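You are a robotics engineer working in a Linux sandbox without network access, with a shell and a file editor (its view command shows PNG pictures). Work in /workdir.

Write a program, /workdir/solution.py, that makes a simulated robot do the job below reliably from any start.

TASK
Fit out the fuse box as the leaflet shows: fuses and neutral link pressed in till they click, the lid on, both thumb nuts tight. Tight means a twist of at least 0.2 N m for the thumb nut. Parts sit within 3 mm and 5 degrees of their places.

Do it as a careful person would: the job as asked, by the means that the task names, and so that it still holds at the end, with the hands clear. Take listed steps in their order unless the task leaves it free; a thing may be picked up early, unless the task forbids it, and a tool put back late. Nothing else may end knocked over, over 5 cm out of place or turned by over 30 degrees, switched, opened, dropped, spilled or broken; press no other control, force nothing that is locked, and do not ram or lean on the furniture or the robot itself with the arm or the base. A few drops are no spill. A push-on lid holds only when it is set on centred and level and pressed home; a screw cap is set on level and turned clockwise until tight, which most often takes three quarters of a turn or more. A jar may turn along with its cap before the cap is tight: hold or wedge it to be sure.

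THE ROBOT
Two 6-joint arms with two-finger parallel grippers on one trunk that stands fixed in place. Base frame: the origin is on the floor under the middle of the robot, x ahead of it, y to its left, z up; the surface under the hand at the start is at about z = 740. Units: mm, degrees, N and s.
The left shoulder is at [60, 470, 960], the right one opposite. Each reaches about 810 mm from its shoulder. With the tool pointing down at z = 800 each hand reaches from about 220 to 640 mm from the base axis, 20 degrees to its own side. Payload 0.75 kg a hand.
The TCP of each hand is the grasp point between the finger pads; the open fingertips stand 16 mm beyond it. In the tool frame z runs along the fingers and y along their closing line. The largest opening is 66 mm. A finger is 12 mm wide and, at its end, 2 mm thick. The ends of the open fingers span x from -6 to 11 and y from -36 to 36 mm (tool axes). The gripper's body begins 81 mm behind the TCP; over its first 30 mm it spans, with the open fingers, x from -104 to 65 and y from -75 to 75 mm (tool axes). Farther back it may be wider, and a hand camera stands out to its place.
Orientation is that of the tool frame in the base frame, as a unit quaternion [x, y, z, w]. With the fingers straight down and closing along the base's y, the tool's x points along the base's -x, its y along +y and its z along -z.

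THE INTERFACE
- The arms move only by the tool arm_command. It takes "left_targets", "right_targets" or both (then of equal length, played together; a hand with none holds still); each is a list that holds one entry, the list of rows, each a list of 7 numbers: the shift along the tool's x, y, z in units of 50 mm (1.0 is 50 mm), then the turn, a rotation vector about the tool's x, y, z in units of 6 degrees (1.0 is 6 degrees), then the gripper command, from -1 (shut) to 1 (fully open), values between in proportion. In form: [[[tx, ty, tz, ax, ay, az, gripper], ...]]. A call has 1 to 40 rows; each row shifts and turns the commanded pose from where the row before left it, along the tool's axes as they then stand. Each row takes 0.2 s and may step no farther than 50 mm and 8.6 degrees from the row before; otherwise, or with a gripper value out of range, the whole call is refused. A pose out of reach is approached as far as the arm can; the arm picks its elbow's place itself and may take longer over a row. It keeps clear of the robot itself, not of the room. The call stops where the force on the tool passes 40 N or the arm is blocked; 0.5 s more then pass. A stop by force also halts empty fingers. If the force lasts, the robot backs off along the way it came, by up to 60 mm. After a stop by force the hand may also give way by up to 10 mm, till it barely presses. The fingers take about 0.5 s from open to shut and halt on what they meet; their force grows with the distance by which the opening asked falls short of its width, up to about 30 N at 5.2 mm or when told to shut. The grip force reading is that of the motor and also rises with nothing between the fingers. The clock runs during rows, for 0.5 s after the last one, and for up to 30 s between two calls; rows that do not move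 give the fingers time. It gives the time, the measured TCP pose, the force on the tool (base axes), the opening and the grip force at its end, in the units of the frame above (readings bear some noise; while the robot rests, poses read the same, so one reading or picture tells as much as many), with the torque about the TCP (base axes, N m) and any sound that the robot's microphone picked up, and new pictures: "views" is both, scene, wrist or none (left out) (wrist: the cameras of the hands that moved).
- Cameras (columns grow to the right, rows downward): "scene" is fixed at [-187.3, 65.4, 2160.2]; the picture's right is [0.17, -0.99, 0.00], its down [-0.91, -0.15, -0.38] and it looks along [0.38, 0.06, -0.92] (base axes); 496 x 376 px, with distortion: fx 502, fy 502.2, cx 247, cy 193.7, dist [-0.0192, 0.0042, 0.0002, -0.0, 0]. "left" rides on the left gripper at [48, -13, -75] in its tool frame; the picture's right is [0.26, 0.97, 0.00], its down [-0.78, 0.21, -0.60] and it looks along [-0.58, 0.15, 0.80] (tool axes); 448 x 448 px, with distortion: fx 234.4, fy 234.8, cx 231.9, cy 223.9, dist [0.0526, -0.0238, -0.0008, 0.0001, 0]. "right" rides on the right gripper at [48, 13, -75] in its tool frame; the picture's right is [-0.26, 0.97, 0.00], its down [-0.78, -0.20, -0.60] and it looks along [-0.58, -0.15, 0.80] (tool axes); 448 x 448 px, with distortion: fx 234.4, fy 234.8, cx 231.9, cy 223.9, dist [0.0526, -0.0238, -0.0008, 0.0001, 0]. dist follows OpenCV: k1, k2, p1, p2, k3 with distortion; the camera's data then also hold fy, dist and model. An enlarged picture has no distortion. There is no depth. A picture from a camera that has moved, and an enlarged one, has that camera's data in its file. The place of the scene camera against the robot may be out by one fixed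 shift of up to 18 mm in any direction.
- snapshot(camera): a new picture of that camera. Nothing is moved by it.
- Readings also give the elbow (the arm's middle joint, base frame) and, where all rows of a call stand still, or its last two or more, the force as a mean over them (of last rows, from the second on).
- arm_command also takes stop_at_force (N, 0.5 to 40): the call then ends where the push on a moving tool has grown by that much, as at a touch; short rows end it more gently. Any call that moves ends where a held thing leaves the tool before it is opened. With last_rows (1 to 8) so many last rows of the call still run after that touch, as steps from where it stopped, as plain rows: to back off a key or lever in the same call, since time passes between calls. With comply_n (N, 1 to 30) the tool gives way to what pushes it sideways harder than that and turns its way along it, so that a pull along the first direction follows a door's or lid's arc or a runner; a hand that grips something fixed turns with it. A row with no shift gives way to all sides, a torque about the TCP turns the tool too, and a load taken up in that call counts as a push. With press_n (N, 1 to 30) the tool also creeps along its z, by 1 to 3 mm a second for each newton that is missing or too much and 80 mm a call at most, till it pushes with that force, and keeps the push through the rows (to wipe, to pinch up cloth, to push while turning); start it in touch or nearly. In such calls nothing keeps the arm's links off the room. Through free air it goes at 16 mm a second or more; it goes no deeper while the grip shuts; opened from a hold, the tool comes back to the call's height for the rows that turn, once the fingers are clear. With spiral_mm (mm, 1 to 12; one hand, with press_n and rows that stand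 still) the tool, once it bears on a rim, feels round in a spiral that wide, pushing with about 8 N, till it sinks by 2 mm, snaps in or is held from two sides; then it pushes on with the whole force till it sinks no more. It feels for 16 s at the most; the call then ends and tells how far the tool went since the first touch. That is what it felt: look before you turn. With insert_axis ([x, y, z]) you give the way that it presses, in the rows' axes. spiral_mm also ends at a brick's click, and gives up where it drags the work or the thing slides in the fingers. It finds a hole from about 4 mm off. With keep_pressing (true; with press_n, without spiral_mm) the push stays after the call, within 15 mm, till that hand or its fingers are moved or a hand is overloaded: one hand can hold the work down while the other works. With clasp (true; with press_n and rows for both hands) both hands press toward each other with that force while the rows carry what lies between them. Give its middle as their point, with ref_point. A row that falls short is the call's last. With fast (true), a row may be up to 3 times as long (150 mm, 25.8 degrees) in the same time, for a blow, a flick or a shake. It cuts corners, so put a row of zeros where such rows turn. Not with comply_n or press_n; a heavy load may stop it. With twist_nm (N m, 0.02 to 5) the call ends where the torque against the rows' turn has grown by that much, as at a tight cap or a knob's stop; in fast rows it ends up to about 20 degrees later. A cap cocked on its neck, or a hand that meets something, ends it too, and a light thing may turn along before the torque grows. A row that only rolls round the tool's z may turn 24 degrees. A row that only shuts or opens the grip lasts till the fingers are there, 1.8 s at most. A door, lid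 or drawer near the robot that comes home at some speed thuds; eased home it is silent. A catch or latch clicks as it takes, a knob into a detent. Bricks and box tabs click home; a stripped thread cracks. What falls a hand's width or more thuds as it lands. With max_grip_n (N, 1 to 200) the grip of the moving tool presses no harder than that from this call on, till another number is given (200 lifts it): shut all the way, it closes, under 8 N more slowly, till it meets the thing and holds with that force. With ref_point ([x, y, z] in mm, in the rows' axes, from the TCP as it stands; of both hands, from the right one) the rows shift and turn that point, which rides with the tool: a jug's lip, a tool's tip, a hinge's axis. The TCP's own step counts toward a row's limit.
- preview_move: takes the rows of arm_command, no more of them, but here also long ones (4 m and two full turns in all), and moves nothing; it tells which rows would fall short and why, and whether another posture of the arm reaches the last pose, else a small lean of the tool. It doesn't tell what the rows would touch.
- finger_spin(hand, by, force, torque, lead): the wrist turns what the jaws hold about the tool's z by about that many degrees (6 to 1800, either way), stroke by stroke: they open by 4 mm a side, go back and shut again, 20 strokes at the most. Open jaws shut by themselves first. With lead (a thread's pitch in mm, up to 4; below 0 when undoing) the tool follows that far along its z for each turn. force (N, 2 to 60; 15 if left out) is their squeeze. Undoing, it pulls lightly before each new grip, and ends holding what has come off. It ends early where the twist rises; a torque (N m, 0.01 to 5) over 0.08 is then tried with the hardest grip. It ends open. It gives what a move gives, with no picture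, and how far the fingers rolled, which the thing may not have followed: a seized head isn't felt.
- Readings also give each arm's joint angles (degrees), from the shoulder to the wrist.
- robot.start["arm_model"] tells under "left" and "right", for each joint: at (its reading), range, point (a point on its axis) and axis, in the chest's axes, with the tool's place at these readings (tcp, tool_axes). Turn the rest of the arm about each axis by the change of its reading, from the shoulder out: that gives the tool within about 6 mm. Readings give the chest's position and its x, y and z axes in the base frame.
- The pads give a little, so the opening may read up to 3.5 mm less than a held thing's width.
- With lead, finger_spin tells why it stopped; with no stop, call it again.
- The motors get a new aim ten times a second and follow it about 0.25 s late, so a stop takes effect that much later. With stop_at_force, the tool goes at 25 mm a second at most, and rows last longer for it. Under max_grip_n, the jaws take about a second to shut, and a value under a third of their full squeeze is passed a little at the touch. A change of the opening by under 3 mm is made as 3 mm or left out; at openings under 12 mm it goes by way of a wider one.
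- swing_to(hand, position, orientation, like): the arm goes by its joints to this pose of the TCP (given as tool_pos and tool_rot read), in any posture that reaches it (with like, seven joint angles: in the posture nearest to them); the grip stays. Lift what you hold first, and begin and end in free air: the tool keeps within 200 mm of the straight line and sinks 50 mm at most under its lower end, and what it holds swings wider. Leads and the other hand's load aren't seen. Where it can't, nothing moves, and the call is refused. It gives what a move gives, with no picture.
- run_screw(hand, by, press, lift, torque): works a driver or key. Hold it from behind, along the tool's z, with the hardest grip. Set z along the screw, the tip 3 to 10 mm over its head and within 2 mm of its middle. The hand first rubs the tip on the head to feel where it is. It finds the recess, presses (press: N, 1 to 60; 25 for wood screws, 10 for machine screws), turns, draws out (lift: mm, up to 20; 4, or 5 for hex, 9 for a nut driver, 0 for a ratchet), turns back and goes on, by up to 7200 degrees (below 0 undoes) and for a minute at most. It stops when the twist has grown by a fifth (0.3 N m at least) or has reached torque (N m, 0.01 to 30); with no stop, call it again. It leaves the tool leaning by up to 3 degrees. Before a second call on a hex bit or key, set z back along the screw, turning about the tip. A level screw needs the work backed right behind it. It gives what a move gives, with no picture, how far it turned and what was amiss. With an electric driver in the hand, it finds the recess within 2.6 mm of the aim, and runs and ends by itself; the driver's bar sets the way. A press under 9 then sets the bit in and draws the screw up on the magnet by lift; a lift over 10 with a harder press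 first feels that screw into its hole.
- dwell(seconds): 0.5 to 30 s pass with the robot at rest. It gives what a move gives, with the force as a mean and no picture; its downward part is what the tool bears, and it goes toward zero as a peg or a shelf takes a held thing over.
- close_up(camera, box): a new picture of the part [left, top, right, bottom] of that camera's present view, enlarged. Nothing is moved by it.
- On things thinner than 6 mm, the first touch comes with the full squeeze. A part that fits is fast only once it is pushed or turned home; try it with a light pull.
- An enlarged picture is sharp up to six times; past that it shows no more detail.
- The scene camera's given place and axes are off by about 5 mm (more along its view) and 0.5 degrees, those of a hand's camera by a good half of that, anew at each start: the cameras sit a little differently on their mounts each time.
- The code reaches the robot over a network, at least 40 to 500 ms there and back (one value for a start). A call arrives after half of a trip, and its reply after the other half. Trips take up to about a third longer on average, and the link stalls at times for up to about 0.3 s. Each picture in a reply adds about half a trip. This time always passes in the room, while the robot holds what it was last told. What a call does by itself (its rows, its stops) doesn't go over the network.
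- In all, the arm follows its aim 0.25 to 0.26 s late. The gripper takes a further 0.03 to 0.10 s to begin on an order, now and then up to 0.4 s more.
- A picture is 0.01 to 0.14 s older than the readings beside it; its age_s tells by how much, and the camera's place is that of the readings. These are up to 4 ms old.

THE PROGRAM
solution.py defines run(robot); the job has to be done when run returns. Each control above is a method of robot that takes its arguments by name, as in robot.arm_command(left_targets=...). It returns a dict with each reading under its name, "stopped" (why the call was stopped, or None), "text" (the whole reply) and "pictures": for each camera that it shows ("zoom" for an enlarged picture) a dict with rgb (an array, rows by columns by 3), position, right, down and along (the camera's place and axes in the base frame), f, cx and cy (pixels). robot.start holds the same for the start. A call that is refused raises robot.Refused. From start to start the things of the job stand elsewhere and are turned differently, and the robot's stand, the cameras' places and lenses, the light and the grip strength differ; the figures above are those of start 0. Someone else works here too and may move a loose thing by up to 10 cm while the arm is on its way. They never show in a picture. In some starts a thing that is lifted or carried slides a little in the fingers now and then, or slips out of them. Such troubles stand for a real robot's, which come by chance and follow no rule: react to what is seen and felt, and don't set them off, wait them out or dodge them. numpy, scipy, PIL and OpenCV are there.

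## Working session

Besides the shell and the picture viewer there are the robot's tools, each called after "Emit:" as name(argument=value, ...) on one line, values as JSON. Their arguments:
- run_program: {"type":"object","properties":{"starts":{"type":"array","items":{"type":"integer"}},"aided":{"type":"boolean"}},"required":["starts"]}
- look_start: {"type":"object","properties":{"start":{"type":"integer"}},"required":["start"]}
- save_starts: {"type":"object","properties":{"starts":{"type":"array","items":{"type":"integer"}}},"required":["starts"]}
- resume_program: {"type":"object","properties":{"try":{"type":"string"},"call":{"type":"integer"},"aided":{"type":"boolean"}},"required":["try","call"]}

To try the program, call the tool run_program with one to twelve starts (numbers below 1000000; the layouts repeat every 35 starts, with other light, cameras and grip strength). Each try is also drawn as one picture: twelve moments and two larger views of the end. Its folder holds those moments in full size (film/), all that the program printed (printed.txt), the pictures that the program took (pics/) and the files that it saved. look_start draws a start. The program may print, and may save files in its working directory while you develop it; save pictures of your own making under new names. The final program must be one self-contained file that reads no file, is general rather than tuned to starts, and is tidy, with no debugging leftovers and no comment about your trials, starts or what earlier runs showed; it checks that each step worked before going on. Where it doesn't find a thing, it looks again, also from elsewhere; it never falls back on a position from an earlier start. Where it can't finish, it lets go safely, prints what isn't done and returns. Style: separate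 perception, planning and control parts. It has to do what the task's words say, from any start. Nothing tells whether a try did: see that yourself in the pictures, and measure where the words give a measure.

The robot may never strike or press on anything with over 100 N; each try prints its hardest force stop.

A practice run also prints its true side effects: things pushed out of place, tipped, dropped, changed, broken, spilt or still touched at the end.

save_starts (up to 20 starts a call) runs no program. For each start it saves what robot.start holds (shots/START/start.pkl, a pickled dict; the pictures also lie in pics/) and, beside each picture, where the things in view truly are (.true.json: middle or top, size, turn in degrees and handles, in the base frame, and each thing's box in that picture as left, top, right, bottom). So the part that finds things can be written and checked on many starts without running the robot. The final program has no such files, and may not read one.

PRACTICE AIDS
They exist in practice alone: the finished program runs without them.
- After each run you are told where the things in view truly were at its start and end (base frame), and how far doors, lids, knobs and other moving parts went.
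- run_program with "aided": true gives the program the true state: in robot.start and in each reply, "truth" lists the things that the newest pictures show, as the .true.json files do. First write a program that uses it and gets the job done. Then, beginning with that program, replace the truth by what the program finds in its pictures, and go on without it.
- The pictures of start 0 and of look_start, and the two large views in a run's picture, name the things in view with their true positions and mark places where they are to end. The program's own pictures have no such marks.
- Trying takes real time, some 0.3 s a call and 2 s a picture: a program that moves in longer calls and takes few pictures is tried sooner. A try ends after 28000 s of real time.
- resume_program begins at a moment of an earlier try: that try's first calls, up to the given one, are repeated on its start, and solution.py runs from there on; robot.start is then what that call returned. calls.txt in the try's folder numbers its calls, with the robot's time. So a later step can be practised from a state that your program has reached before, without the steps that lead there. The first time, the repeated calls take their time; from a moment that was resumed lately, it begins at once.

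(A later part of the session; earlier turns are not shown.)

```bash
cd /workdir/runs/032_start62; grep -n "TROUBLE\|FIT\|tamp\|NUT\|HOLDS\|PRESSED" dev.txt | cut -c1-190 | head -90
```

```text
42:  38   203s FIT left far left grommet lean 20 q [ 30.2  63.7  39.2  23.1  65.2 116. ] offsets [ 0.8  0.3 -0.2 -4.5  2.3 -0.4]
119:  87   385s    HOLDS 0.65 True [ 0.  -0.   0.5 -0.3 -0.3 -0.2]
120:  87   385s    PRESSED True far left grommet [ 0.  -0.   0.5 -0.3 -0.3 -0.2] clicks 0
128:  90   393s    HOLDS 1.0 True [-0.  -0.5  0.3 -0.4 -0.3 -0.1]
129:  90   393s    HOLDS 1.0 True [-0.  -0.5  0.3 -0.4 -0.3 -0.1]
130:  90   393s    HOLDS 0.9 True [-0.  -0.5  0.3 -0.4 -0.3 -0.1]
168: 117   507s FIT left far right grommet lean -40 q [ 49.5  64.3  44.6 -35.6  48.3  71.7] offsets [ 0.9  0.4 -0.3 -4.5  2.3 -0.3]
193: 129   552s    HOLDS 1.0 True [-0.3 -0.2  0.2  0.2 -0.2  0.2]
194: 129   552s    HOLDS 1.0 True [-0.3 -0.2  0.2  0.2 -0.2  0.2]
195: 129   552s   tamp
221: 148   614s    HOLDS 1.0 True [-0.3  0.   0.2 -0.4 -1.3 -0.4]
222: 148   614s    HOLDS 1.0 True [-0.3  0.   0.2 -0.4 -1.3 -0.4]
223: 148   614s    HOLDS 0.9 True [-0.3  0.   0.2 -0.4 -1.3 -0.4]
241: 158   652s FIT right near grommet lean 10 q [ 57.7  61.   44.5   1.9  66.7 144.3] offsets [-0.9 -0.4  0.3  4.1 -0.3  0.2]
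264: 173   717s    HOLDS 0.65 True [-0.1  0.4 -0.2  0.1 -0.2 -0.1]
265: 173   717s    PRESSED True near grommet [-0.1  0.4 -0.2  0.1 -0.2 -0.1] clicks 0
272: 176   724s    HOLDS 1.0 True [-0.2  0.2 -0.  -0.  -0.1 -0.1]
273: 176   724s    HOLDS 1.0 True [-0.2  0.2 -0.  -0.  -0.1 -0.1]
274: 176   724s    HOLDS 0.9 True [-0.2  0.2 -0.  -0.  -0.1 -0.1]
322: 209   829s FIT left fuse L1 lean 0 q [38.7 47.5 67.   4.6 63.1 40.2] offsets [ 0.9  0.4 -0.3 -4.5  2.3 -0.4]
349: 223   875s    PRESSED True fuse L1 [-0.2  0.1  0.1 -0.1 -0.1 -0.2] clicks 1
399: 257   984s FIT left fuse L2 lean -10 q [45.1 48.8 64.7 -3.7 57.4 50.4] offsets [ 0.9  0.3 -0.3 -4.5  2.3 -0.4]
424: 269  1025s    PRESSED True fuse L2 [-0.  -0.1  0.2 -0.2 -0.2  0.2] clicks 1
470: 298  1120s FIT left fuse L3 lean 20 q [  51.8   52.    60.9  -14.5   53.9 -117.4] offsets [ 0.9  0.3 -0.3 -4.5  2.3 -0.4]
498: 313  1175s    PRESSED True fuse L3 [ 0.5 -0.5 -0.1 -0.6 -0.3 -0.1] clicks 1
541: 343  1262s FIT right neutral link lean -50 q [  36.3   49.2   77.9   64.    42.9 -104.2] offsets [-1.  -0.5  0.5  4.3 -0.4 -0.1]
599: 374  1383s    PRESSED True neutral link [-1.1 -3.   0.   0.3  0.8  0.4] clicks 1
623: 385  1414s FIT right partition 1 lean 30 q [  58.9   55.5   53.5  -34.1   58.2 -109.1] offsets [-1.  -0.5  0.5  4.3 -0.5 -0.1]
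659: 405  1497s    HOLDS 0.65 True [-0.4 -0.4  0.2 -0.1 -0.  -0.1]
660: 405  1497s    PRESSED True partition 1 [-0.4 -0.4  0.2 -0.1 -0.  -0.1] clicks 0
669: 409  1505s    HOLDS 1.0 True [-0.6  0.1 -0.2 -0.1 -0.1 -0.5]
670: 409  1505s    HOLDS 1.0 True [-0.6  0.1 -0.2 -0.1 -0.1 -0.5]
694: 423  1547s FIT right partition 2 lean 40 q [  65.2   63.4   41.8  -45.1   62.2 -100.2] offsets [-1.  -0.5  0.5  4.3 -0.5 -0.2]
732: 443  1635s    HOLDS 0.65 True [-0.3 -0.3 -0.4  0.5 -0.   0.2]
733: 443  1635s    PRESSED True partition 2 [-0.3 -0.3 -0.4  0.5 -0.   0.2] clicks 0
743: 447  1646s    HOLDS 1.0 True [ 0.3 -0.3 -1.7  0.7 -0.6  1.2]
744: 447  1646s    HOLDS 1.0 True [ 0.3 -0.3 -1.7  0.7 -0.6  1.2]
782: 474  1754s FIT left partition 3 lean 30 q [  51.3   35.5   91.7  -33.4   37.7 -100.2] offsets [ 0.9  0.3 -0.3 -4.5  2.2 -0.4]
816: 494  1854s    HOLDS 0.65 True [ 0.5 -0.5 -1.3  0.1 -0.2  0.2]
817: 494  1854s    PRESSED True partition 3 [ 0.5 -0.5 -1.3  0.1 -0.2  0.2] clicks 0
827: 498  1862s    HOLDS 1.0 True [ 0.2 -0.1 -1.5 -0.6  0.2 -0.1]
828: 498  1862s    HOLDS 1.0 True [ 0.2 -0.1 -1.5 -0.6  0.2 -0.1]
847: 511  1898s FIT left green cover lean -20 q [ 45.2  57.3  48.7 -11.7  58.6  53.2] offsets [ 0.9  0.3 -0.3 -4.5  2.2 -0.4]
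877: 528  1952s    HOLDS 0.65 False [ 0.7  0.5  2.1 -0.5 -0.1 -0. ]
884: 532  1964s    HOLDS 0.65 False [ 0.9  0.8  3.  -0.5 -0.   0.1]
891: 536  1979s    HOLDS 0.65 False [-0.4 -0.5  3.6 -0.4  0.2  0.1]
893: 537  1984s    HOLDS 1.5 True [ 0.6  0.7  1.5  0.3 -0.1  0.1]
895: 538  1986s    PRESSED True green cover [ 0.1  0.2  5.1  0.3 -0.1  0.3] clicks 0
903: 541  1992s    HOLDS 1.0 True [-0.4  0.6 -0.3 -1.4  0.   0.1]
904: 541  1992s    HOLDS 1.0 True [-0.4  0.6 -0.3 -1.4  0.   0.1]
927: 560  2047s FIT right yellow cover lean 30 q [  66.3   61.    45.6  -34.7   63.9 -103.4] offsets [-1.  -0.5  0.5  4.3 -0.5 -0.2]
951: 572  2098s    HOLDS 0.65 True [-0.9  0.7  0.9  0.2 -0.4  0.1]
952: 572  2098s    PRESSED True yellow cover [-0.9  0.7  0.9  0.2 -0.4  0.1] clicks 0
960: 575  2105s    HOLDS 1.0 True [-0.9  0.8  1.   0.1 -0.3 -0. ]
961: 575  2105s    HOLDS 1.0 True [-0.9  0.8  1.   0.1 -0.3 -0. ]
998: 599  2182s FIT left lid lean 10 q [ 41.4  47.4  55.9  12.4  67.8 130.8] offsets [ 0.9  0.3 -0.3 -4.5  2.2 -0.4]
1025: 613  2232s    HOLDS 0.65 False [-1.5  1.3  2.5 -0.1 -0.2 -0.2]
1032: 617  2251s    HOLDS 0.65 False [-1.8  1.3  1.4 -0.2 -0.3 -0.2]
1039: 621  2268s    HOLDS 0.65 False [-1.2  0.7  5.1 -0.5 -0.5 -0.3]
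1041: 622  2274s    HOLDS 1.5 True [-2.1  2.4  1.8  0.6  0.2 -0.1]
1043: 623  2278s    PRESSED True lid [-2.3  2.6  2.2  0.7  0.3 -0.1] clicks 0
1051: 626  2287s    HOLDS 1.0 False [-2.1  2.5  1.1  1.2  0.7 -0.1]
1057: 629  2295s    HOLDS 1.0 False [-2.3  2.4  0.6  1.1  0.8  0. ]
1058: 629  2295s TROUBLE the lid doesn't sit in its place
1086: 648  2354s FIT left lid lean 10 q [ 41.3  47.2  56.1  12.5  67.8 130.6] offsets [ 0.9  0.3 -0.3 -4.5  2.2 -0.4]
1111: 660  2404s    HOLDS 0.65 False [-1.8  0.3  0.8  0.1  0.3  0.2]
1118: 664  2422s    HOLDS 0.65 True [-0.3 -0.4  0.2 -0.1  0.1  0.1]
1119: 664  2422s    PRESSED True lid [-0.3 -0.4  0.2 -0.1  0.1  0.1] clicks 0
1127: 667  2431s    HOLDS 1.0 True [-0.3 -0.5  0.2  0.9  0.8 -0.2]
1128: 667  2431s    HOLDS 1.0 True [-0.3 -0.5  0.2  0.9  0.8 -0.2]
1168: 695  2539s FIT left far thumb nut lean 0 q [ 32.4  58.7  33.4   4.8  85.8 -55.8] offsets [ 0.9  0.3 -0.3 -4.5  2.3 -0.4]
1176: 698  2561s TROUBLE something is in the way of the thumb nut
1212: 722  2639s FIT left far thumb nut lean 0 q [32.5 58.1 34.9  4.6 84.8 34.2] offsets [ 0.9  0.4 -0.3 -4.5  2.3 -0.4]
1290: 800  2937s    NUT [ 0.7 -0.2 -0.5 -0.4 -0.3  0. ]
1305: 809  2969s FIT right near thumb nut lean 0 q [53.8 46.  58.4 -4.3 76.  52.5] offsets [-1.  -0.5  0.5  4.3 -0.5 -0.2]
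1365: 866  3210s    NUT [-0.3 -0.3 -0.4  0.2 -0.7  0. ]
```

```bash
cd /workdir/runs/032_start62; sed -n '168,222p;1168,1177p;1212,1240p' dev.txt | cut -c1-200
```

```text
 117   507s FIT left far right grommet lean -40 q [ 49.5  64.3  44.6 -35.6  48.3  71.7] offsets [ 0.9  0.4 -0.3 -4.5  2.3 -0.3]
 117   507s   enter left
 117   507s   hover left
 118   515s     l rows 15 at [557.4  31.9 833.6] miss [-0.9  1.7  0.2  0.3  0.  -0.2] F [-5.4  6.2 -1.1] gap 35.4  
 119   517s       see  fuse box#2         sup 0.72 n 308 d [ 0.3  1.5 -1.3  0.2  0.2 -0.1]
 119   517s       see  narrow grommet#14  sup 0.75 n 175 d [ 0.   0.7 -0.3 -0.5  0.  -0.3]
 120   522s     l rows  4 at [558.   31.1 817.5] miss [ 0.1  1.5 -1.9  0.1  0.3  0.2] F [-4.3  5.2 -1.1] gap 35.4  
 121   523s       see  fuse box#2         sup 0.69 n 431 d [ 0.2 -1.   0.9 -0.2  0.1 -0.1]
 121   523s       see  narrow grommet#14  sup 0.74 n 176 d [ 0.1  0.2 -0.1  0.   0.1  0.1]
 121   524s       see+ narrow grommet#14  sup 0.74 n 236 d [ 5.  -0.8 -2.7  0.2 -5.   1.8]
 122   528s     l rows  1 at [559.   27.9 821.1] miss [ 0.8 -1.4  2.6 -0.3 -0.5  0. ] F [ 0.4 -1.7 -1.4] gap 35.4  
 123   530s     l rows  1 at [557.2  30.  816.8] miss [-1.   0.6 -1.8  0.2  0.2  0.2] F [ 3.7 -3.7 -3.5] gap 35.4  
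 124   533s     l rows  1 at [558.2  28.7 819.7] miss [ 0.1 -0.6  1.2 -0.3 -0.2 -0. ] F [ 1.6 -1.6  0.2] gap 35.4  
 125   542s     l rows 18 at [558.7  22.8 796.3] miss [ 0.5  1.1  0.7  0.  -0.2 -0.2] F [-6.3  7.6 -0.4] gap 35.4 push [0. 0. 0.] 
 126   544s       see  fuse box#2         sup 0.65 n 529 d [ 0.6 -0.4 -0.3 -0.2 -0.1 -0.2]
 126   544s       see  narrow grommet#14  sup 0.74 n 164 d [-0.   0.1 -0.  -0.   0.   0.1]
 126   544s       see+ narrow grommet#14  sup 0.71 n 282 d [ 3.3 -0.3 -1.  -0.5 -9.3 -0.6]
 126   544s    RECEIVES True [-1.5  0.3 11.7  0.1  0.2 -0.1]
 126   544s   release left
 127   548s   withdraw left
 128   550s     l rows  3 at [558.4  23.8 816.6] miss [-0.4  0.5 -0.9  0.3  0.  -0.1] F [-5.7  7.1 -0.1] gap 45.6  
 128   550s   inspect left
 129   552s       see  fuse box#2         sup 0.65 n 400 d [-0.3  0.2  0.7  0.   0.1  0.1]
 129   552s       see  narrow grommet#14  sup 0.38 n 315 d [-3.  -2.1 -7.4 -0.2 -1.8 -1.4]
 129   552s       see+ narrow grommet#14  sup 0.74 n 292 d [ -0.5  -1.2 -11.4  -0.4  -0.1   0.4]
 129   552s    HOLDS 1.0 True [-0.3 -0.2  0.2  0.2 -0.2  0.2]
 129   552s    HOLDS 1.0 True [-0.3 -0.2  0.2  0.2 -0.2  0.2]
 129   552s   tamp
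 129   552s   park right
 130   561s     l rows 25 at [559.3  32.9 806.3] miss [ 0.4  1.2 -1.2  0.2  0.1 -0.1] F [ 1.3 -1.2 -0.7] gap 45.6  
 131   562s       see  fuse box#2         sup 0.71 n 582 d [-0.7 -1.3  0.  -0.1  0.1 -0.1]
 131   562s       see  narrow grommet#14  sup 0.74 n 328 d [-0.  -0.5 -0.3 -0.9  0.2 -0.4]
 131   563s       see+ narrow grommet#14  sup 0.75 n 331 d [-0.1 -0.5 -0.7 -0.6  0.4 -0.4]
 132   565s    shut 0.0 25.6
 133   568s     l rows  3 at [558.7  30.2 793.7] miss [ 0.3 -1.4 -0.2 -0.   0.1 -0.3] F [ 6.7 -3.8 -3.1] gap 0.0  
 134   571s     l rows  4 at [559.1  30.7 789.5] miss [ 0.7 -0.6  2.8 -0.3 -0.2  0.3] F [-0.1  0.   3.2] gap 0.0 push [-0. -0. -4.] 
 135   576s     l rows  6 at [557.8  30.9 787.8] miss [-1.1  0.3 -1.8 -0.1  0.  -0. ] F [ 7.1 -4.4 23.6] gap 0.0 push [ -0.  -0. -26.] 
 136   579s     l rows  3 at [558.8  30.9 790.5] miss [ 1.   0.1  2.8 -0.2 -0.2 -0.2] F [ 3.9 -2.5 -0.6] gap 0.0 push [0. 0. 0.] 
 137   581s     l rows  3 at [559.1  31.  789.6] miss [ 0.8 -0.2  2.9 -0.3 -0.5  0.2] F [-0.2  0.1  4. ] gap 0.0 push [-0. -0. -4.] 
 138   585s     l rows  6 at [557.7  31.5 787.4] miss [-1.3  0.6 -2.3  0.   0.1 -0. ] F [ 7.8 -6.8 27.4] gap 0.0 push [ -0.  -0. -32.] 
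 139   587s     l rows  3 at [558.2  31.9 789.7] miss [ 0.6  0.7  2.3 -0.4 -0.4  0.1] F [ 3.4 -1.6 -0.5] gap 0.0 push [0. 0. 0.] 
 140   591s     l rows  3 at [559.3  31.1 789.6] miss [ 1.  -0.1  2.9 -0.3 -0.6  0.2] F [ 4.9 -1.6  5.3] gap 0.0 push [-0. -0. -4.] 
 141   595s     l rows  6 at [557.9  31.7 786.9] miss [-1.3  0.8 -2.8  0.1 -0.   0. ] F [12.3 -8.7 31.2] gap 0.0 push [ -0.  -0. -37.] 
 142   597s     l rows  3 at [558.4  31.7 789.8] miss [ 0.6  0.2  2.9 -0.4 -0.4  0. ] F [ 0.1 -0.1  2.2] gap 0.0 push [0. 0. 0.] 
 143   601s     l rows  3 at [558.1  31.4 789.9] miss [-0.2  0.1  3.2 -0.1 -0.5 -0.2] F [ 1.7 -0.5  3.5] gap 0.0 push [-0. -0. -4.] 
 144   605s     l rows  6 at [557.4  32.1 786.9] miss [-0.6  0.9 -3.1  0.1 -0.   0. ] F [ 14.4 -12.1  31.8] gap 0.0 push [ -0.  -0. -42.] 
 145   608s     l rows  3 at [557.8  32.1 789.8] miss [ 0.5  0.3  2.9 -0.4 -0.5  0.1] F [ 2.9 -1.3  0.3] gap 0.0 push [0. 0. 0.] 
 145   608s   withdraw left
 146   611s     l rows  3 at [557.9  32.1 811.1] miss [ 0.2  0.2  1.3 -0.3 -0.2  0.4] F [ 1.4 -0.5 -1.8] gap 0.0  
 147   612s   inspect left
 148   613s       see  fuse box#2         sup 0.71 n 528 d [-0.   0.1  0.   0.   0.   0. ]
 148   614s       see  narrow grommet#14  sup 0.71 n 361 d [ 0.2  0.2  0.3 -0.6  0.6 -0.3]
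 148   614s       see+ narrow grommet#14  sup 0.72 n 353 d [ 0.2  0.2  0.4 -0.8  0.7 -0.3]
 148   614s    HOLDS 1.0 True [-0.3  0.   0.2 -0.4 -1.3 -0.4]
 148   614s    HOLDS 1.0 True [-0.3  0.   0.2 -0.4 -1.3 -0.4]
 695  2539s FIT left far thumb nut lean 0 q [ 32.4  58.7  33.4   4.8  85.8 -55.8] offsets [ 0.9  0.3 -0.3 -4.5  2.3 -0.4]
 695  2539s   catch_thread left
 695  2539s   hover left
 696  2552s     l rows 29 at [548.9 145.3 878.9] miss [-1.4 -1.4  0.4 -0.   0.1 -0.2] F [10.5 -7.3  0.1] gap 24.0  
 697  2554s       see  fuse box#2         sup 0.25 n 373 d [ 1.8 -0.5  0.8 -0.1 -0.  -0. ]
 697  2554s       see  lid#5              sup 0.55 n 384 d [-0.6  0.6 -0.   0.1 -1.3  1.3]
 697  2554s       see  thumb nut#8        sup 0.81 n  84 d [-0.1 -0.1 -1.7 -0.7 -1.   0.1]
 698  2561s     l rows  3 at [550.5 146.6 870.5] miss [ 1.1 -0.2  6.2 -0.1 -0.3 -0.2] F [-12.4   7.8  -0.9] gap 24.0  
 698  2561s TROUBLE something is in the way of the thumb nut
 698  2561s   recover
 722  2639s FIT left far thumb nut lean 0 q [32.5 58.1 34.9  4.6 84.8 34.2] offsets [ 0.9  0.4 -0.3 -4.5  2.3 -0.4]
 722  2639s   catch_thread left
 722  2639s   hover left
 723  2649s     l rows 23 at [551.1 146.1 878.4] miss [ 1.6 -0.4  3.5 -0.4 -0.2 -0.2] F [ 4.1 -3.   1.4] gap 24.0  
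 724  2651s       see  fuse box#2         sup 0.26 n 378 d [ 1.3 -0.2  0.1 -0.   0.1 -0. ]
 724  2651s       see  lid#5              sup 0.55 n 340 d [ 0.1  0.2 -1.2  0.  -0.  -0.3]
 724  2651s       see  thumb nut#8        sup 0.81 n  91 d [-0.  -0.2 -0.8 -1.2 -1.3 -0.1]
 725  2657s     l rows  4 at [549.6 147.1 855.5] miss [ 0.1  0.5 -6.7 -0.   0.3 -0. ] F [12.5 -7.8  1.4] gap 24.0  
 726  2658s       see  fuse box#2         sup 0.29 n 380 d [ 0.6 -0.3  0.   0.   0.   0.1]
 726  2659s       see  lid#5              sup 0.49 n 232 d [ 1.8 -0.8 -0.7 -0.8  0.6 -0.9]
 726  2659s       see  thumb nut#8        sup 0.79 n  89 d [ 0.7 -0.7 -1.  -0.4 -0.5 -0.1]
 727  2664s     l rows  2 at [549.8 147.  865.6] miss [ 0.6 -0.   3.9 -0.4 -0.2 -0.1] F [-5.6  3.   0.2] gap 24.0  
 728  2666s     l rows  1 at [550.5 147.4 862.7] miss [ 1.3  0.4  0.9 -0.  -0.2 -0. ] F [ 7.3 -4.4  0.6] gap 24.0  
 729  2669s     l rows  1 at [549.4 147.7 856.3] miss [ 0.2  0.7 -5.5  0.1 -0.   0.2] F [12.4 -6.9 -2.5] gap 24.0  
 730  2672s     l rows  2 at [549.2 147.7 856. ] miss [ 0.   0.7  2.2 -0.2 -0.3 -0.2] F [11.9 -7.7  7.2] gap 24.0 push [-0. -0. -2.] 
 731  2680s     roll 320 True at [549.6 146.9 855.5] q6 -159.3 T 0.01 gap 24.0 [-10.2, 6.2, 0.1] None None [([553.0, 140.0, 845.0], 101.0)]
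 732  2685s     l rows  4 at [549.1 147.2 856. ] miss [-0.5  0.3  0.5  0.   0.1 -0.1] F [-20.6  12.4 -17.8] gap 24.0 push [0. 0. 9.] 
 733  2689s     l rows  3 at [549.9 146.8 855.6] miss [ 0.3 -0.1  0.1  0.   0.1 -0. ] F [ 14.3 -10.9   4.6] gap 24.0 push [0. 0. 0.] 
 733  2689s   release left
 734  2692s   tighten
 734  2692s   screw_down left
 736  2698s     roll -319 True at [548.8 147.  852.7] q6 159.4 T 0.01 gap 45.9 [13.3, -8.1, -0.7] None None [([553.0, 140.0, 845.0], 100.0)]
 737  2702s    shut 24.6 9.4
 738  2718s     roll 320 True at [549.9 146.5 853.2] q6 -159.2 T 0.04 gap 24.6 [15.6, -9.8, 2.6] None None [([553.0, 140.0, 845.0], 145.0)]
 740  2724s     roll -320 True at [549.7 147.3 852.9] q6 159.8 T -0.02 gap 46.5 [12.9, -8.6, 0.1] None None [([553.0, 140.0, 845.0], 145.0)]
 741  2728s    shut 24.6 9.9
 742  2744s     roll 320 True at [549.3 146.9 853. ] q6 -159.5 T -0.00 gap 24.6 [6.3, -4.1, -0.2] None None [([553.0, 140.0, 844.0], -170.0)]
 744  2750s     roll -320 True at [550.5 146.5 858.7] q6 159.5 T 0.04 gap 46.5 [4.8, -2.4, 1.5] None None [([553.0, 140.0, 844.0], -170.0)]
 745  2753s     l rows  2 at [548.  147.1 848.6] miss [-1.3  0.3 -3.9 -0.   0.1 -0.3] F [14.9 -8.7 -1.3] gap 46.5  
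```

```bash
cd /workdir/runs/032_start62; sed -n '541,600p;998,1058p' dev.txt | cut -c1-190
```

```text
 343  1262s FIT right neutral link lean -50 q [  36.3   49.2   77.9   64.    42.9 -104.2] offsets [-1.  -0.5  0.5  4.3 -0.4 -0.1]
 343  1262s   enter right
 343  1262s   hover right
 344  1271s     r rows 24 at [468.8 -26.6 849.1] miss [-1.6 -1.1 -0.9 -0.2  0.3 -0.1] F [-5.8 -3.8 -1.3] gap 43.2  
 345  1272s       see  fuse box#2         sup 0.63 n 405 d [-1.4  1.   0.5  0.2  0.   0.2]
 345  1273s       see  neutral link#6     sup 0.68 n 390 d [-0.5 -0.5 -0.2 -3.   1.4  1.2]
 345  1273s       see+ neutral link#6     sup 0.68 n 392 d [-0.5 -0.7 -0.2 -3.6  1.7  1.8]
 346  1278s     r rows  3 at [469.2 -27.5 834.6] miss [-0.1 -0.1 -1.8 -0.3  0.3  0.1] F [ 0.7  0.3 -0.8] gap 43.2  
 347  1279s       see  fuse box#2         sup 0.60 n 398 d [-0.3 -0.1  0.3  0.   0.1  0.1]
 347  1279s       see  neutral link#6     sup 0.64 n 395 d [-0.2 -0.2  0.  -0.4  0.3  1.1]
 347  1280s       see+ neutral link#6     sup 0.65 n 391 d [-0.2 -0.3  0.  -0.8  0.4  1.3]
 348  1285s     r rows  4 at [471.4 -24.6 828.8] miss [ 2.4  3.2  7.3  0.8 -0.5  0.1] F [2.9 0.6 2.4] gap 43.2 push [0. 0. 0.] 
 349  1286s       see  fuse box#2         sup 0.57 n 381 d [0.2 0.4 0.3 0.2 0.1 0. ]
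 349  1287s       see  neutral link#6     sup 0.64 n 393 d [-0.1 -0.1 -0.1 -0.3  0.2  0.6]
 349  1287s       see+ neutral link#6     sup 0.65 n 390 d [-0.1 -0.3 -0.  -0.7  0.3  0.8]
 349  1287s    RECEIVES False [-2.6 -3.5 26.  -0.5  0.4  0.4]
 350  1291s     r rows  3 at [469.8 -24.2 840.4] miss [-1.7  0.4 -1.8  0.2  0.3  0.3] F [ 3.6  2.1 -2.7] gap 43.2 push [0. 0. 0.] 
 350  1291s   hover right
 351  1293s     r rows  4 at [468.8 -27.6 850.9] miss [-0.2  0.2  0.5  0.2  0.1 -0.1] F [ 2.6  2.2 -2. ] gap 43.2  
 352  1295s       see  fuse box#2         sup 0.63 n 385 d [ 0.1  0.1  0.3  0.1 -0.1  0. ]
 352  1295s       see  neutral link#6     sup 0.64 n 392 d [ 0.3 -0.1 -0.  -0.6  0.1  0.1]
 352  1295s       see+ neutral link#6     sup 0.66 n 392 d [ 0.3 -0.2 -0.1 -1.3  0.  -0. ]
 353  1299s     r rows  3 at [468.3 -28.8 835.2] miss [-0.6 -0.9 -1.  -0.2  0.2  0. ] F [-1.  -1.1 -1.9] gap 43.2  
 354  1301s       see  fuse box#2         sup 0.61 n 393 d [ 0.1 -0.1 -0.  -0.1  0.   0. ]
 354  1301s       see  neutral link#6     sup 0.64 n 390 d [-0.1  0.1  0.1 -0.1  0.1  0.3]
 354  1302s       see+ neutral link#6     sup 0.64 n 390 d [-0.1  0.   0.1 -0.2  0.1  0.5]
 355  1310s     r rows 16 at [467.4 -27.7 819.6] miss [-1.4  0.2 -1.6 -0.   0.   0.3] F [ 2.6  2.3 -2.7] gap 43.2 push [0. 0. 0.] 
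 356  1312s       see  fuse box#2         sup 0.56 n 354 d [-0.   0.1  0.1  0.  -0.1 -0.1]
 356  1312s       see  neutral link#6     sup 0.65 n 377 d [-0.1 -0.1  0.1 -0.1  0.1  0.2]
 356  1312s       see+ neutral link#6     sup 0.65 n 377 d [-0.1 -0.1  0.1 -0.1  0.2  0.3]
 356  1312s    RECEIVES True [ 1.4 -0.2 16.9  0.1 -0.1  0.3]
 356  1312s   press right
 357  1317s     r rows  5 at [470.9 -26.5 816.1] miss [ 2.2  1.6 10.3  0.9 -0.9  0.6] F [-3.1 -6.5  7.2] gap 43.2 push [0. 0. 0.] 
 358  1320s     r rows  4 at [470.8 -26.5 816.1] miss [ 2.1  1.6 10.3  0.9 -0.9  0.6] F [-3.4 -5.1  6.3] gap 43.2 push [0. 0. 0.] 
 359  1326s     r rows  8 at [468.  -25.3 804.9] miss [-0.8  2.8  3.2  0.3 -0.9  0.7] F [-1.8  0.6  1.7] gap 43.2 push [-0. -0. -4.] 
 360  1330s     r rows  6 at [467.6 -25.2 803.8] miss [-0.4  0.1 -1.1  0.  -0.2  0.1] F [ 5.7  6.7 20.3] gap 43.2 push [ -0.  -0. -26.] 
 361  1334s     r rows  3 at [467.7 -25.3 803.8] miss [-0.  -0.  -0.   0.4 -0.2  0.1] F [ 7.1  4.8 -2.4] gap 43.2 push [0. 0. 0.] 
 362  1335s       see  fuse box#2         sup 0.55 n 279 d [-0.1  0.1  0.3  0.1  0.1  0.1]
 362  1335s       see  neutral link#6     sup 0.70 n 272 d [ 0.3 -0.7  0.6 -0.5 -0.2 -0.2]
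 362  1336s       see+ neutral link#6     sup 0.70 n 280 d [ 0.3 -1.2  0.5 -1.1 -0.6 -0. ]
 363  1341s     r rows  3 at [468.  -25.2 803.7] miss [-0.7  2.7  0.9  0.1 -0.7  0.7] F [-0.6  1.5  0.2] gap 43.2 push [-0. -0. -4.] 
 364  1346s     r rows  6 at [468.2 -25.2 803.3] miss [ 0.2  0.1 -0.4  0.  -0.2 -0. ] F [ 7.7  6.6 28.2] gap 43.2 push [ -0.  -0. -32.] 
 365  1350s     r rows  3 at [468.8 -25.3 803.6] miss [ 0.5 -0.1  0.3  0.1 -0.1 -0. ] F [ 1.   1.6 -3.1] gap 43.2 push [0. 0. 0.] 
 366  1351s       see  fuse box#2         sup 0.56 n 266 d [ 0.2 -0.   0.1 -0.   0.  -0. ]
 366  1352s       see  neutral link#6     sup 0.73 n 266 d [-0.1 -0.8  0.4 -0.5 -0.1 -0.2]
 366  1352s       see+ neutral link#6     sup 0.73 n 262 d [-0.1 -1.1  0.4 -0.8 -0.2 -0.3]
 367  1357s     r rows  3 at [468.1 -25.5 803.9] miss [-0.7  2.4  1.3  0.3 -0.9  0.6] F [ 6.6  7.8 -2.1] gap 43.2 push [-0. -0. -4.] 
 368  1362s     r rows  6 at [467.9 -25.3 803.3] miss [-0.3  0.3 -0.5  0.1 -0.6  0. ] F [ 8.7  6.8 33.6] gap 43.2 push [ -0.  -0. -37.] 
 369  1365s     r rows  3 at [468.3 -25.2 803.5] miss [ 0.5 -0.   0.2 -0.1  0.1 -0. ] F [-4.5 -2.8 -0.6] gap 43.2 push [0. 0. 0.] 
 370  1367s       see  fuse box#2         sup 0.54 n 276 d [ 0.   0.1  0.  -0.   0.   0. ]
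 370  1368s       see  neutral link#6     sup 0.72 n 272 d [-0.1 -0.6  0.3 -0.3 -0.1 -0. ]
 370  1368s       see+ neutral link#6     sup 0.73 n 272 d [-0.1 -0.6  0.3 -0.4  0.1 -0.2]
 371  1374s     r rows  3 at [468.9 -25.2 803.4] miss [ 0.1  2.5  0.8  0.2 -0.7  0.7] F [-1.5  1.1  2.5] gap 43.2 push [-0. -0. -4.] 
 372  1378s     r rows  6 at [469.4 -24.5 801.7] miss [ 0.4  0.8 -1.6 -0.1 -0.3 -0.3] F [ 8.3  7.8 35.7] gap 43.5 push [ -0.  -0. -42.] ['heard: snap']
 373  1381s     r rows  3 at [469.4 -24.3 801.6] miss [ 0.1  0.2 -0.2 -0.1 -0.   0.2] F [ 4.5  2.2 -2.5] gap 43.5 push [0. 0. 0.] 
 374  1383s       see  fuse box#2         sup 0.51 n 264 d [ 0.   0.2 -0.2  0.   0.   0. ]
 374  1383s       see  neutral link#6     sup 0.71 n 200 d [-0.5 -0.9  0.5 -0.5  0.3 -0.2]
 374  1383s       see+ neutral link#6     sup 0.71 n 201 d [-0.6 -1.3  0.5 -1.3  0.5 -0.2]
 374  1383s    PRESSED True neutral link [-1.1 -3.   0.   0.3  0.8  0.4] clicks 1
 374  1383s   release right
 599  2182s FIT left lid lean 10 q [ 41.4  47.4  55.9  12.4  67.8 130.8] offsets [ 0.9  0.3 -0.3 -4.5  2.2 -0.4]
 599  2182s   enter left
 599  2182s   hover left
 600  2188s     l rows 14 at [469.9  58.8 923.8] miss [ 0.3 -3.8 -2.2  0.1 -0.  -0.3] F [ 3.8 -4.3 -3.8] gap 15.6  
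 601  2190s       see  fuse box#2         sup 0.29 n 393 d [ 0.3  0.2 -0.1  0.1 -0.  -0. ]
 601  2190s       see  lid#5              sup 0.66 n 388 d [ 0.   0.2  0.8  1.1 -0.1 -0.9]
 601  2190s       see+ lid#5              sup 0.68 n 404 d [-0.3 -1.3  0.5 -1.5  0.6  0.5]
 602  2194s     l rows  1 at [469.2  62.7 922.3] miss [-0.6 -2.  -1.5 -0.   0.2 -0. ] F [ 0.   0.1 -4.9] gap 15.6  
 603  2198s     l rows  6 at [470.3  65.1 898.2] miss [ 0.5  0.5  1.   0.2  0.  -0.1] F [ 0.3 -1.6 -4.2] gap 15.6  
 604  2202s     l rows  6 at [470.6  63.9 873.7] miss [ 1.  -0.6  1.6 -0.4 -0.2 -0.1] F [ 2.9 -2.9 -3.1] gap 15.6  
 605  2204s       see  fuse box#2         sup 0.28 n 326 d [-0.5  0.3 -0.1  0.1 -0.1 -0.1]
 605  2204s       see  lid#5              sup 0.62 n 395 d [ 0.  -0.1  0.1 -0.3 -0.1  0.3]
 605  2204s       see+ lid#5              sup 0.63 n 383 d [ 0.1 -0.   0.1 -0.3 -0.1  0.3]
 606  2208s     l rows  1 at [471.4  64.2 869. ] miss [ 1.6 -0.2 -2.1  0.1 -0.1  0.1] F [ 8.1 -7.3 -2.3] gap 15.6  
 607  2211s     l rows  1 at [470.   63.5 869.4] miss [ 0.2 -0.9 -1.7 -0.1 -0.1 -0. ] F [ 8.5 -8.  -3.1] gap 15.6  
 608  2215s     l rows  4 at [469.6  64.4 855.8] miss [-0.2  0.1 -1.2 -0.3 -0.1 -0.2] F [ 12.  -11.3  -1. ] gap 15.6 push [0. 0. 0.] 
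 609  2217s       see  fuse box#2         sup 0.28 n 296 d [-0.4  0.2  0.4 -0.   0.1 -0.1]
 609  2217s       see  lid#5              sup 0.64 n 396 d [ 0.2  0.  -0.3 -0.6 -0.1  0.6]
 609  2218s       see+ lid#5              sup 0.64 n 403 d [-0.1  0.1 -0.7 -0.6  0.   0.7]
 609  2218s    RECEIVES True [-0.1 -0.5  2.1 -0.7 -0.1  0.1]
 609  2218s   press left
 610  2222s     l rows  3 at [467.9  64.9 854.7] miss [-2.   0.9  1.9  0.1  0.  -0.5] F [-4.   3.2 -1.5] gap 15.6 push [-0. -0. -4.] 
 611  2227s     l rows  6 at [468.5  65.1 854.1] miss [ 0.6  0.2 -0.6 -0.2 -0.1  0.2] F [ 7.8 -6.7  6.7] gap 15.6 push [ -0.  -0. -12.] 
 612  2230s     l rows  3 at [468.1  65.1 856.4] miss [-0.4 -0.   2.3  0.2  0.  -0. ] F [-7.9  6.7 -4.4] gap 15.6 push [0. 0. 0.] 
 613  2232s       see  fuse box#2         sup 0.23 n 296 d [ 0.8  0.4  0.6 -0.1 -0.2 -0.1]
 613  2232s       see  lid#5              sup 0.63 n 400 d [ 0.1  0.2 -0.3 -0.2 -0.1  0.3]
 613  2232s       see+ lid#5              sup 0.65 n 396 d [ 0.5  0.   0.3 -0.9 -0.2  0.9]
 613  2232s    HOLDS 0.65 False [-1.5  1.3  2.5 -0.1 -0.2 -0.2]
 614  2239s     l rows  3 at [468.9  64.6 854.3] miss [-1.   0.8 -1.1  0.1  0.2  0.1] F [ 2.7 -3.  -2.6] gap 15.6 push [-0. -0. -4.] 
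 615  2245s     l rows  6 at [468.2  64.6 853.5] miss [-0.6  0.1 -0.8 -0.1 -0.3 -0.2] F [ 5.7 -6.9 15.9] gap 15.6 push [ -0.  -0. -24.] 
 616  2248s     l rows  3 at [467.7  65.1 855.2] miss [-0.5  0.5  1.7 -0.1 -0.3 -0.1] F [-1.6  1.9 -4.2] gap 15.6 push [0. 0. 0.] 
 617  2250s       see  fuse box#2         sup 0.23 n 292 d [ 0.8  0.1  0.9 -0.1 -0.2 -0.2]
 617  2250s       see  lid#5              sup 0.64 n 402 d [-0.1  0.2  0.1 -0.2  0.1  0.3]
 617  2251s       see+ lid#5              sup 0.65 n 394 d [ 0.2  0.1  0.5 -0.7  0.   0.7]
 617  2251s    HOLDS 0.65 False [-1.8  1.3  1.4 -0.2 -0.3 -0.2]
 618  2256s     l rows  3 at [467.8  65.  854.9] miss [-2.1  1.4  0.6  0.1  0.  -0.2] F [ 2.8 -1.7 -2.4] gap 15.6 push [-0. -0. -4.] 
 619  2262s     l rows  6 at [468.   64.8 853.4] miss [ 0.3 -0.1 -1.5 -0.1 -0.5  0.1] F [ 14.3 -13.2  26. ] gap 15.6 push [ -0.  -0. -31.] 
 620  2266s     l rows  3 at [468.1  64.7 858.6] miss [-0.  -0.1  5.3 -0.2 -0.1 -0.1] F [-4.8  4.8 -4. ] gap 15.6 push [0. 0. 0.] 
 621  2268s       see  fuse box#2         sup 0.25 n 296 d [-0.2  0.1 -0.  -0.  -0.1 -0.1]
 621  2268s       see  lid#5              sup 0.64 n 397 d [-0.1 -0.1  0.5 -0.3  0.1  0.1]
 621  2268s       see+ lid#5              sup 0.65 n 394 d [ 0.1 -0.4  0.9 -0.5  0.1  0.2]
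 621  2268s    HOLDS 0.65 False [-1.2  0.7  5.1 -0.5 -0.5 -0.3]
 622  2274s     l rows  3 at [468.1  65.  855.5] miss [-1.9  1.5 -2.3  0.6  0.3 -0.2] F [-7.6  5.1 -3.8] gap 15.6 push [-0. -0. -4.] 
 622  2274s    HOLDS 1.5 True [-2.1  2.4  1.8  0.6  0.2 -0.1]
 623  2278s     l rows  3 at [468.  65. 856.] miss [-0.1  0.   0.4  0.1  0.1 -0. ] F [-4.   2.4 -5.2] gap 15.6 push [0. 0. 0.] 
 623  2278s    PRESSED True lid [-2.3  2.6  2.2  0.7  0.3 -0.1] clicks 0
 623  2278s   release left
 624  2281s   withdraw left
 625  2284s     l rows  4 at [468.3  65.3 883.2] miss [-0.3  0.5  1.5 -0.1  0.1  0.1] F [ 1.5 -1.4 -1.6] gap 21.6  
 625  2284s   inspect left
 626  2286s       see  fuse box#2         sup 0.30 n 344 d [ 0.   0.3  1.5 -0.   0.1 -0. ]
 626  2286s       see  lid#5              sup 0.63 n 548 d [ 0.3 -0.1 -1.7  0.4  0.5  0.1]
 626  2287s       see+ lid#5              sup 0.65 n 483 d [-1.1 -0.2 -3.9 -0.3  1.4  0.4]
 626  2287s    HOLDS 1.0 False [-2.1  2.5  1.1  1.2  0.7 -0.1]
 626  2287s   peer left
 628  2293s     l rows  6 at [ 478.1  113.  1003. ] miss [-2.5  1.5  2.8  0.  -0.3  0.1] F [-8.2  4.8 -2.1] gap 66.0  
 629  2294s       see  fuse box#2         sup 0.27 n 616 d [-0.1 -0.   0.  -0.  -0.   0. ]
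 629  2295s       see  lid#5              sup 0.60 n 888 d [-0.6 -0.3 -1.3 -0.3  0.2  0.1]
 629  2295s       see+ lid#5              sup 0.60 n 888 d [-0.8 -0.3 -1.6 -0.3  0.5  0.1]
 629  2295s    HOLDS 1.0 False [-2.3  2.4  0.6  1.1  0.8  0. ]
 629  2295s TROUBLE the lid doesn't sit in its place
```

```bash
cd /workdir/runs/032_start56; n=$(grep -n "FIT left far right" dev.txt | head -1 | cut -d: -f1); sed -n "$n,\$p" dev.txt | grep -v "see" | cut -c1-170 | head -90
```

```text
 116   480s FIT left far right grommet lean -30 q [ 32.8  53.9  63.   34.4  50.3 -74.4] offsets [ 0.1 -0.3  0.5 -1.3  0.  -1.2]
 116   480s   enter left
 116   480s   hover left
 117   487s     l rows 14 at [516.4  67.9 826.8] miss [-0.5 -0.  -2.4  0.1  0.2  0.1] F [11.9 -8.3 -1.4] gap 16.2  
 119   493s     l rows  3 at [514.9  68.7 809.7] miss [-1.3 -0.4 -4.4  0.4  0.3  0.3] F [-1.2  0.5 -2.3] gap 16.2  
 121   499s     l rows  1 at [514.9  70.1 808. ] miss [-1.3  1.1 -5.   0.1  0.4  0.2] F [ 14.9 -11.4  -2.8] gap 16.2  
 122   501s     l rows  1 at [516.2  69.7 814.7] miss [ 0.   0.7  1.6  0.2 -0.1 -0. ] F [ 5.2 -3.1 -2.1] gap 16.2  
 123   509s     l rows 18 at [519.   70.  802.5] miss [ 2.7 -4.6 13.9 -1.1 -1.1 -0.1] F [-6.4  3.5  2.7] gap 16.2 push [0. 0. 0.] 
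 124   511s    RECEIVES False [-5.2 -3.5 25.2 -1.1  1.2 -0. ]
 125   515s     l rows  3 at [518.5  69.1 815. ] miss [-0.7 -1.1 -0.6 -0.1  0.  -0.5] F [ 0.4 -0.5 -1.5] gap 16.2 push [0. 0. 0.] 
 125   515s   hover left
 126   519s     l rows  4 at [516.6  72.6 827.9] miss [ 0.4  0.1  1.2 -0.1 -0.1  0.1] F [ 2.5 -1.2 -0.7] gap 16.2  
 128   525s     l rows  4 at [517.2  71.  817.3] miss [ 1.  -1.4  4.7 -0.2  0.  -0.2] F [-4.9  4.3 -0.4] gap 16.2  
 130   530s     l rows  1 at [516.1  71.5 811.5] miss [-0.1 -0.9 -0.2  0.1 -0.3  0.3] F [ 9.3 -6.5 -0.2] gap 16.2  
 131   539s     l rows 18 at [517.   73.2 801.3] miss [ 0.8 -1.4 12.8 -0.7 -0.3  0. ] F [-9.6  8.4  8.3] gap 16.2 push [0. 0. 0.] 
 132   541s    RECEIVES False [-1.3 -0.8 23.9 -0.2  0.3  0. ]
 133   546s     l rows  3 at [516.4  73.3 816.5] miss [-0.5 -0.2  0.9 -0.1  0.  -0.1] F [ 1.1  0.  -1.5] gap 16.2 push [0. 0. 0.] 
 133   546s   hover left
 134   549s     l rows  5 at [516.8  70.9 827. ] miss [ 0.6  1.9 -0.9  0.1  0.2 -0.1] F [11.1 -7.1 -1. ] gap 16.2  
 136   555s     l rows  3 at [516.6  68.9 815.9] miss [ 0.5 -0.2  1.9 -0.2  0.   0.1] F [ 3.4 -3.9 -0.4] gap 16.2  
 138   559s     l rows  1 at [515.2  69.9 812.5] miss [-0.9  0.8 -0.5  0.2  0.1 -0.3] F [-5.5  4.6 -1.4] gap 16.2  
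 139   561s     l rows  1 at [516.5  69.  815.7] miss [ 0.4 -0.1  2.7  0.   0.   0.2] F [-7.8  5.3 -1.5] gap 16.2  
 140   569s     l rows 18 at [516.2  73.3 795.2] miss [ 0.1 -1.5  6.7 -0.4 -0.5 -0.2] F [1.  1.9 4.5] gap 16.2 push [0. 0. 0.] 
 141   571s    RECEIVES False [-1.3 -0.4 17.8 -0.4  0.2 -0.2]
 142   575s     l rows  4 at [516.4  73.2 816.4] miss [ 0.1 -0.4  0.8 -0.2 -0.2  0. ] F [-5.2  3.  -0.6] gap 16.2 push [0. 0. 0.] 
 142   575s   hover left
 143   578s     l rows  4 at [515.4  72.1 827.2] miss [-0.6 -0.5  0.7 -0.2  0.  -0.3] F [-5.8  4.4 -1.3] gap 16.2  
 145   584s     l rows  3 at [517.8  71.6 813.1] miss [ 1.8 -0.9  0.5 -0.1 -0.5  0. ] F [ 3.3 -3.5 -2.2] gap 16.2  
 147   588s     l rows  1 at [515.1  72.5 810.9] miss [-1.  -0.1 -0.7  0.   0.1 -0.2] F [-2.9  1.  -1. ] gap 16.2  
 148   597s     l rows 18 at [516.   73.5 797.3] miss [ 0.  -1.3  8.9 -0.5 -0.6 -0. ] F [2.1 0.3 4.7] gap 16.2 push [0. 0. 0.] 
 149   598s    RECEIVES False [-1.3 -0.4 19.9 -0.6  0.5 -0.1]
 150   603s     l rows  4 at [516.   74.5 813.5] miss [-0.1  0.8 -1.9  0.3  0.  -0.1] F [ 3.4 -2.5 -1.2] gap 16.2 push [0. 0. 0.] 
 150   603s   hover left
 151   606s     l rows  5 at [515.7  68.7 829.5] miss [-0.4 -0.4  1.6  0.  -0.1  0.1] F [-3.7  3.2 -1.7] gap 16.2  
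 153   613s     l rows  4 at [515.7  69.1 812.7] miss [-0.4 -0.  -1.3 -0.  -0.1  0.2] F [-0.2  0.4 -3. ] gap 16.2  
 155   624s     l rows 18 at [516.1  70.3 798.2] miss [ 0.1 -4.4  9.7 -0.4 -0.7 -0.3] F [-8.7  5.6  5.2] gap 16.2 push [0. 0. 0.] 
 156   625s    RECEIVES False [  0.4  -0.4  21.5  -0.4 -16.1  -0.2]
 157   630s     l rows  3 at [516.4  70.9 813.3] miss [ 0.2  0.5 -1.5  0.   0.1 -0.2] F [ 1.1 -0.9 -1.9] gap 16.2 push [0. 0. 0.] 
 157   630s TROUBLE the narrow grommet didn't enter
 157   630s   recover
 157   630s   withdraw left
 158   633s     l rows  3 at [516.6  71.6 830. ] miss [ 0.1  0.6 -3.3  0.2  0.1  0.3] F [10.4 -6.7 -2.4] gap 16.2  
 158   633s   unload
 158   633s   put_down left
 159   640s     l rows 14 at [274.5  63.7 797. ] miss [ 0.7 -3.3  1.8 -0.3 -0.4 -0.1] F [ 1.7 -2.  -1.8] gap 16.2  
 161   647s     l rows  6 at [273.4  68.  770.9] miss [-0.4  0.7 -0.7 -0.  -0.3 -0.2] F [-0.7 -0.2 -1.5] gap 16.2  
 162   650s     l rows  4 at [272.8  67.8 765.5] miss [-0.9  0.6  3.4 -0.2  0.  -0.1] F [-2.6  3.2  3.4] gap 16.2 push [0. 0. 0.] 
 162   650s   release left
 163   651s   withdraw left
 164   653s     l rows  4 at [274.7  65.9 796.8] miss [ 1.3 -1.   1.  -0.4 -0.2  0.2] F [ 3.2 -2.4 -2.1] gap 32.2  
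 164   653s   sweep
 164   653s   survey
 164   653s   park left
 165   661s     l rows 29 at [ 217.   758.2 1098.3] miss [-2.5 -1.4 -1.6 -0.   0.2  0.7] F [-2.1 -3.  -3.5] gap 32.2  
 165   661s   park right
 166   664s     l rows 12 at [-112.1  752.6 1097.5] miss [-0.9 -0.9 -2.5 -0.4 -0.4 -0.1] F [ 1.  -2.1 -3. ] gap 32.2  
 172   672s     l rows 12 at [ 218.2  759.5 1100.3] miss [-1.8 -0.5  0.3  0.5 -0.1  0.3] F [1.7 3.5 2.4] gap 32.2  
 172   675s   sweep
 173   679s TAKE left narrow grommet#14 [269.5  60.9 752.7] width 17.9 lean -30 q [  50.5   35.   105.    49.5   38.9 -106.3]
 173   679s   park right
 174   685s     l rows 27 at [285.8  84.7 840.8] miss [ 0.  -4.4 -0.4  0.1 -0.  -0.5] F [ 3.  -3.8 -1.3] gap 32.2  
 176   690s     l rows  5 at [272.   63.3 791.7] miss [ 0.  -1.7  1.6 -0.1 -0.2 -0.2] F [-2.8  2.9  1.1] gap 32.2  
 178   696s     l rows  5 at [272.2  63.9 768.7] miss [ 0.2 -1.1  0.1 -0.2 -0.2 -0. ] F [-1.5  0.2  0.4] gap 32.2  
 179   698s    shut 16.2 29.7
 179   698s   withdraw left
 180   701s     l rows  3 at [270.5  64.6 785.3] miss [-1.3  0.7 -3.7  0.1  0.4 -0.2] F [-0.1  0.8 -2.4] gap 16.2  
 180   701s FIT left far right grommet lean -30 q [ 32.9  53.9  63.1  34.4  50.2 -74.4] offsets [ 0.1 -0.3  0.6 -1.3 -0.1 -1.2]
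 180   701s   enter left
 180   701s   hover left
 181   708s     l rows 15 at [517.7  68.7 831.7] miss [ 1.8  1.9  3.   0.1 -0.3  0.2] F [-8.9  6.4 -0.9] gap 16.2  
 183   715s     l rows  4 at [514.5  67.5 814.1] miss [-1.3  0.2 -0.8  0.4  0.1  0.1] F [-7.8  5.5 -0.8] gap 16.2  
 185   721s     l rows  1 at [515.3  67.  813.5] miss [-0.5 -0.3 -0.5  0.2  0.   0.2] F [ 4.5 -2.2 -1.4] gap 16.2  
 186   727s     l rows 18 at [515.3  72.5 788.9] miss [-0.5 -0.8 -1.  -0.1  0.1 -0.1] F [ 2.6 -1.9 -1.5] gap 16.2 push [0. 0. 0.] 
 187   729s    RECEIVES True [-0.7  0.2 10.1  0.1  0.  -0.1]
 187   729s   press left
 188   734s     l rows  3 at [515.2  73.  781.6] miss [-0.5 -0.3 -0.3  0.1  0.1  0.1] F [-1.2  0.6 -2.3] gap 16.2 push [0. 0. 0.] 
 189   737s     l rows  3 at [515.7  72.7 778.2] miss [ 0.  -0.6  0.3  0.  -0.   0.1] F [ 1.1 -1.2  2.9] gap 16.2 push [-0. -0. -4.] 
 190   741s     l rows  6 at [515.7  72.7 777.8] miss [ 0.  -0.  -0.4 -0.   0.   0. ] F [-0.6 -0.4 24.5] gap 16.2 push [ -0.  -0. -26.] 
 191   743s     l rows  3 at [515.4  72.9 778.4] miss [-0.3  0.2  0.6  0.1  0.1 -0. ] F [-3.8  3.2 -0.7] gap 16.2 push [0. 0. 0.] 
 192   745s    HOLDS 0.65 True [-0.3  0.3 -0.4 -0.  -0.2 -0.1]
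 192   745s    PRESSED True far right grommet [-0.3  0.3 -0.4 -0.  -0.2 -0.1] clicks 0
 192   745s   release left
 193   748s   withdraw left
 194   750s     l rows  4 at [516.   72.4 804.8] miss [ 0.8 -0.2  0.6  0.1 -0.1 -0.1] F [ 2.3 -1.2 -1.6] gap 25.1  
 194   750s   inspect left
 195   751s    HOLDS 1.0 True [-0.1  0.3 -0.4 -0.  -0.4 -0.1]
 195   751s    HOLDS 1.0 True [-0.1  0.3 -0.4 -0.  -0.4 -0.1]
 195   751s    HOLDS 0.9 True [-0.1  0.3 -0.4 -0.  -0.4 -0.1]
 195   751s   let_go
 195   751s   unload
```

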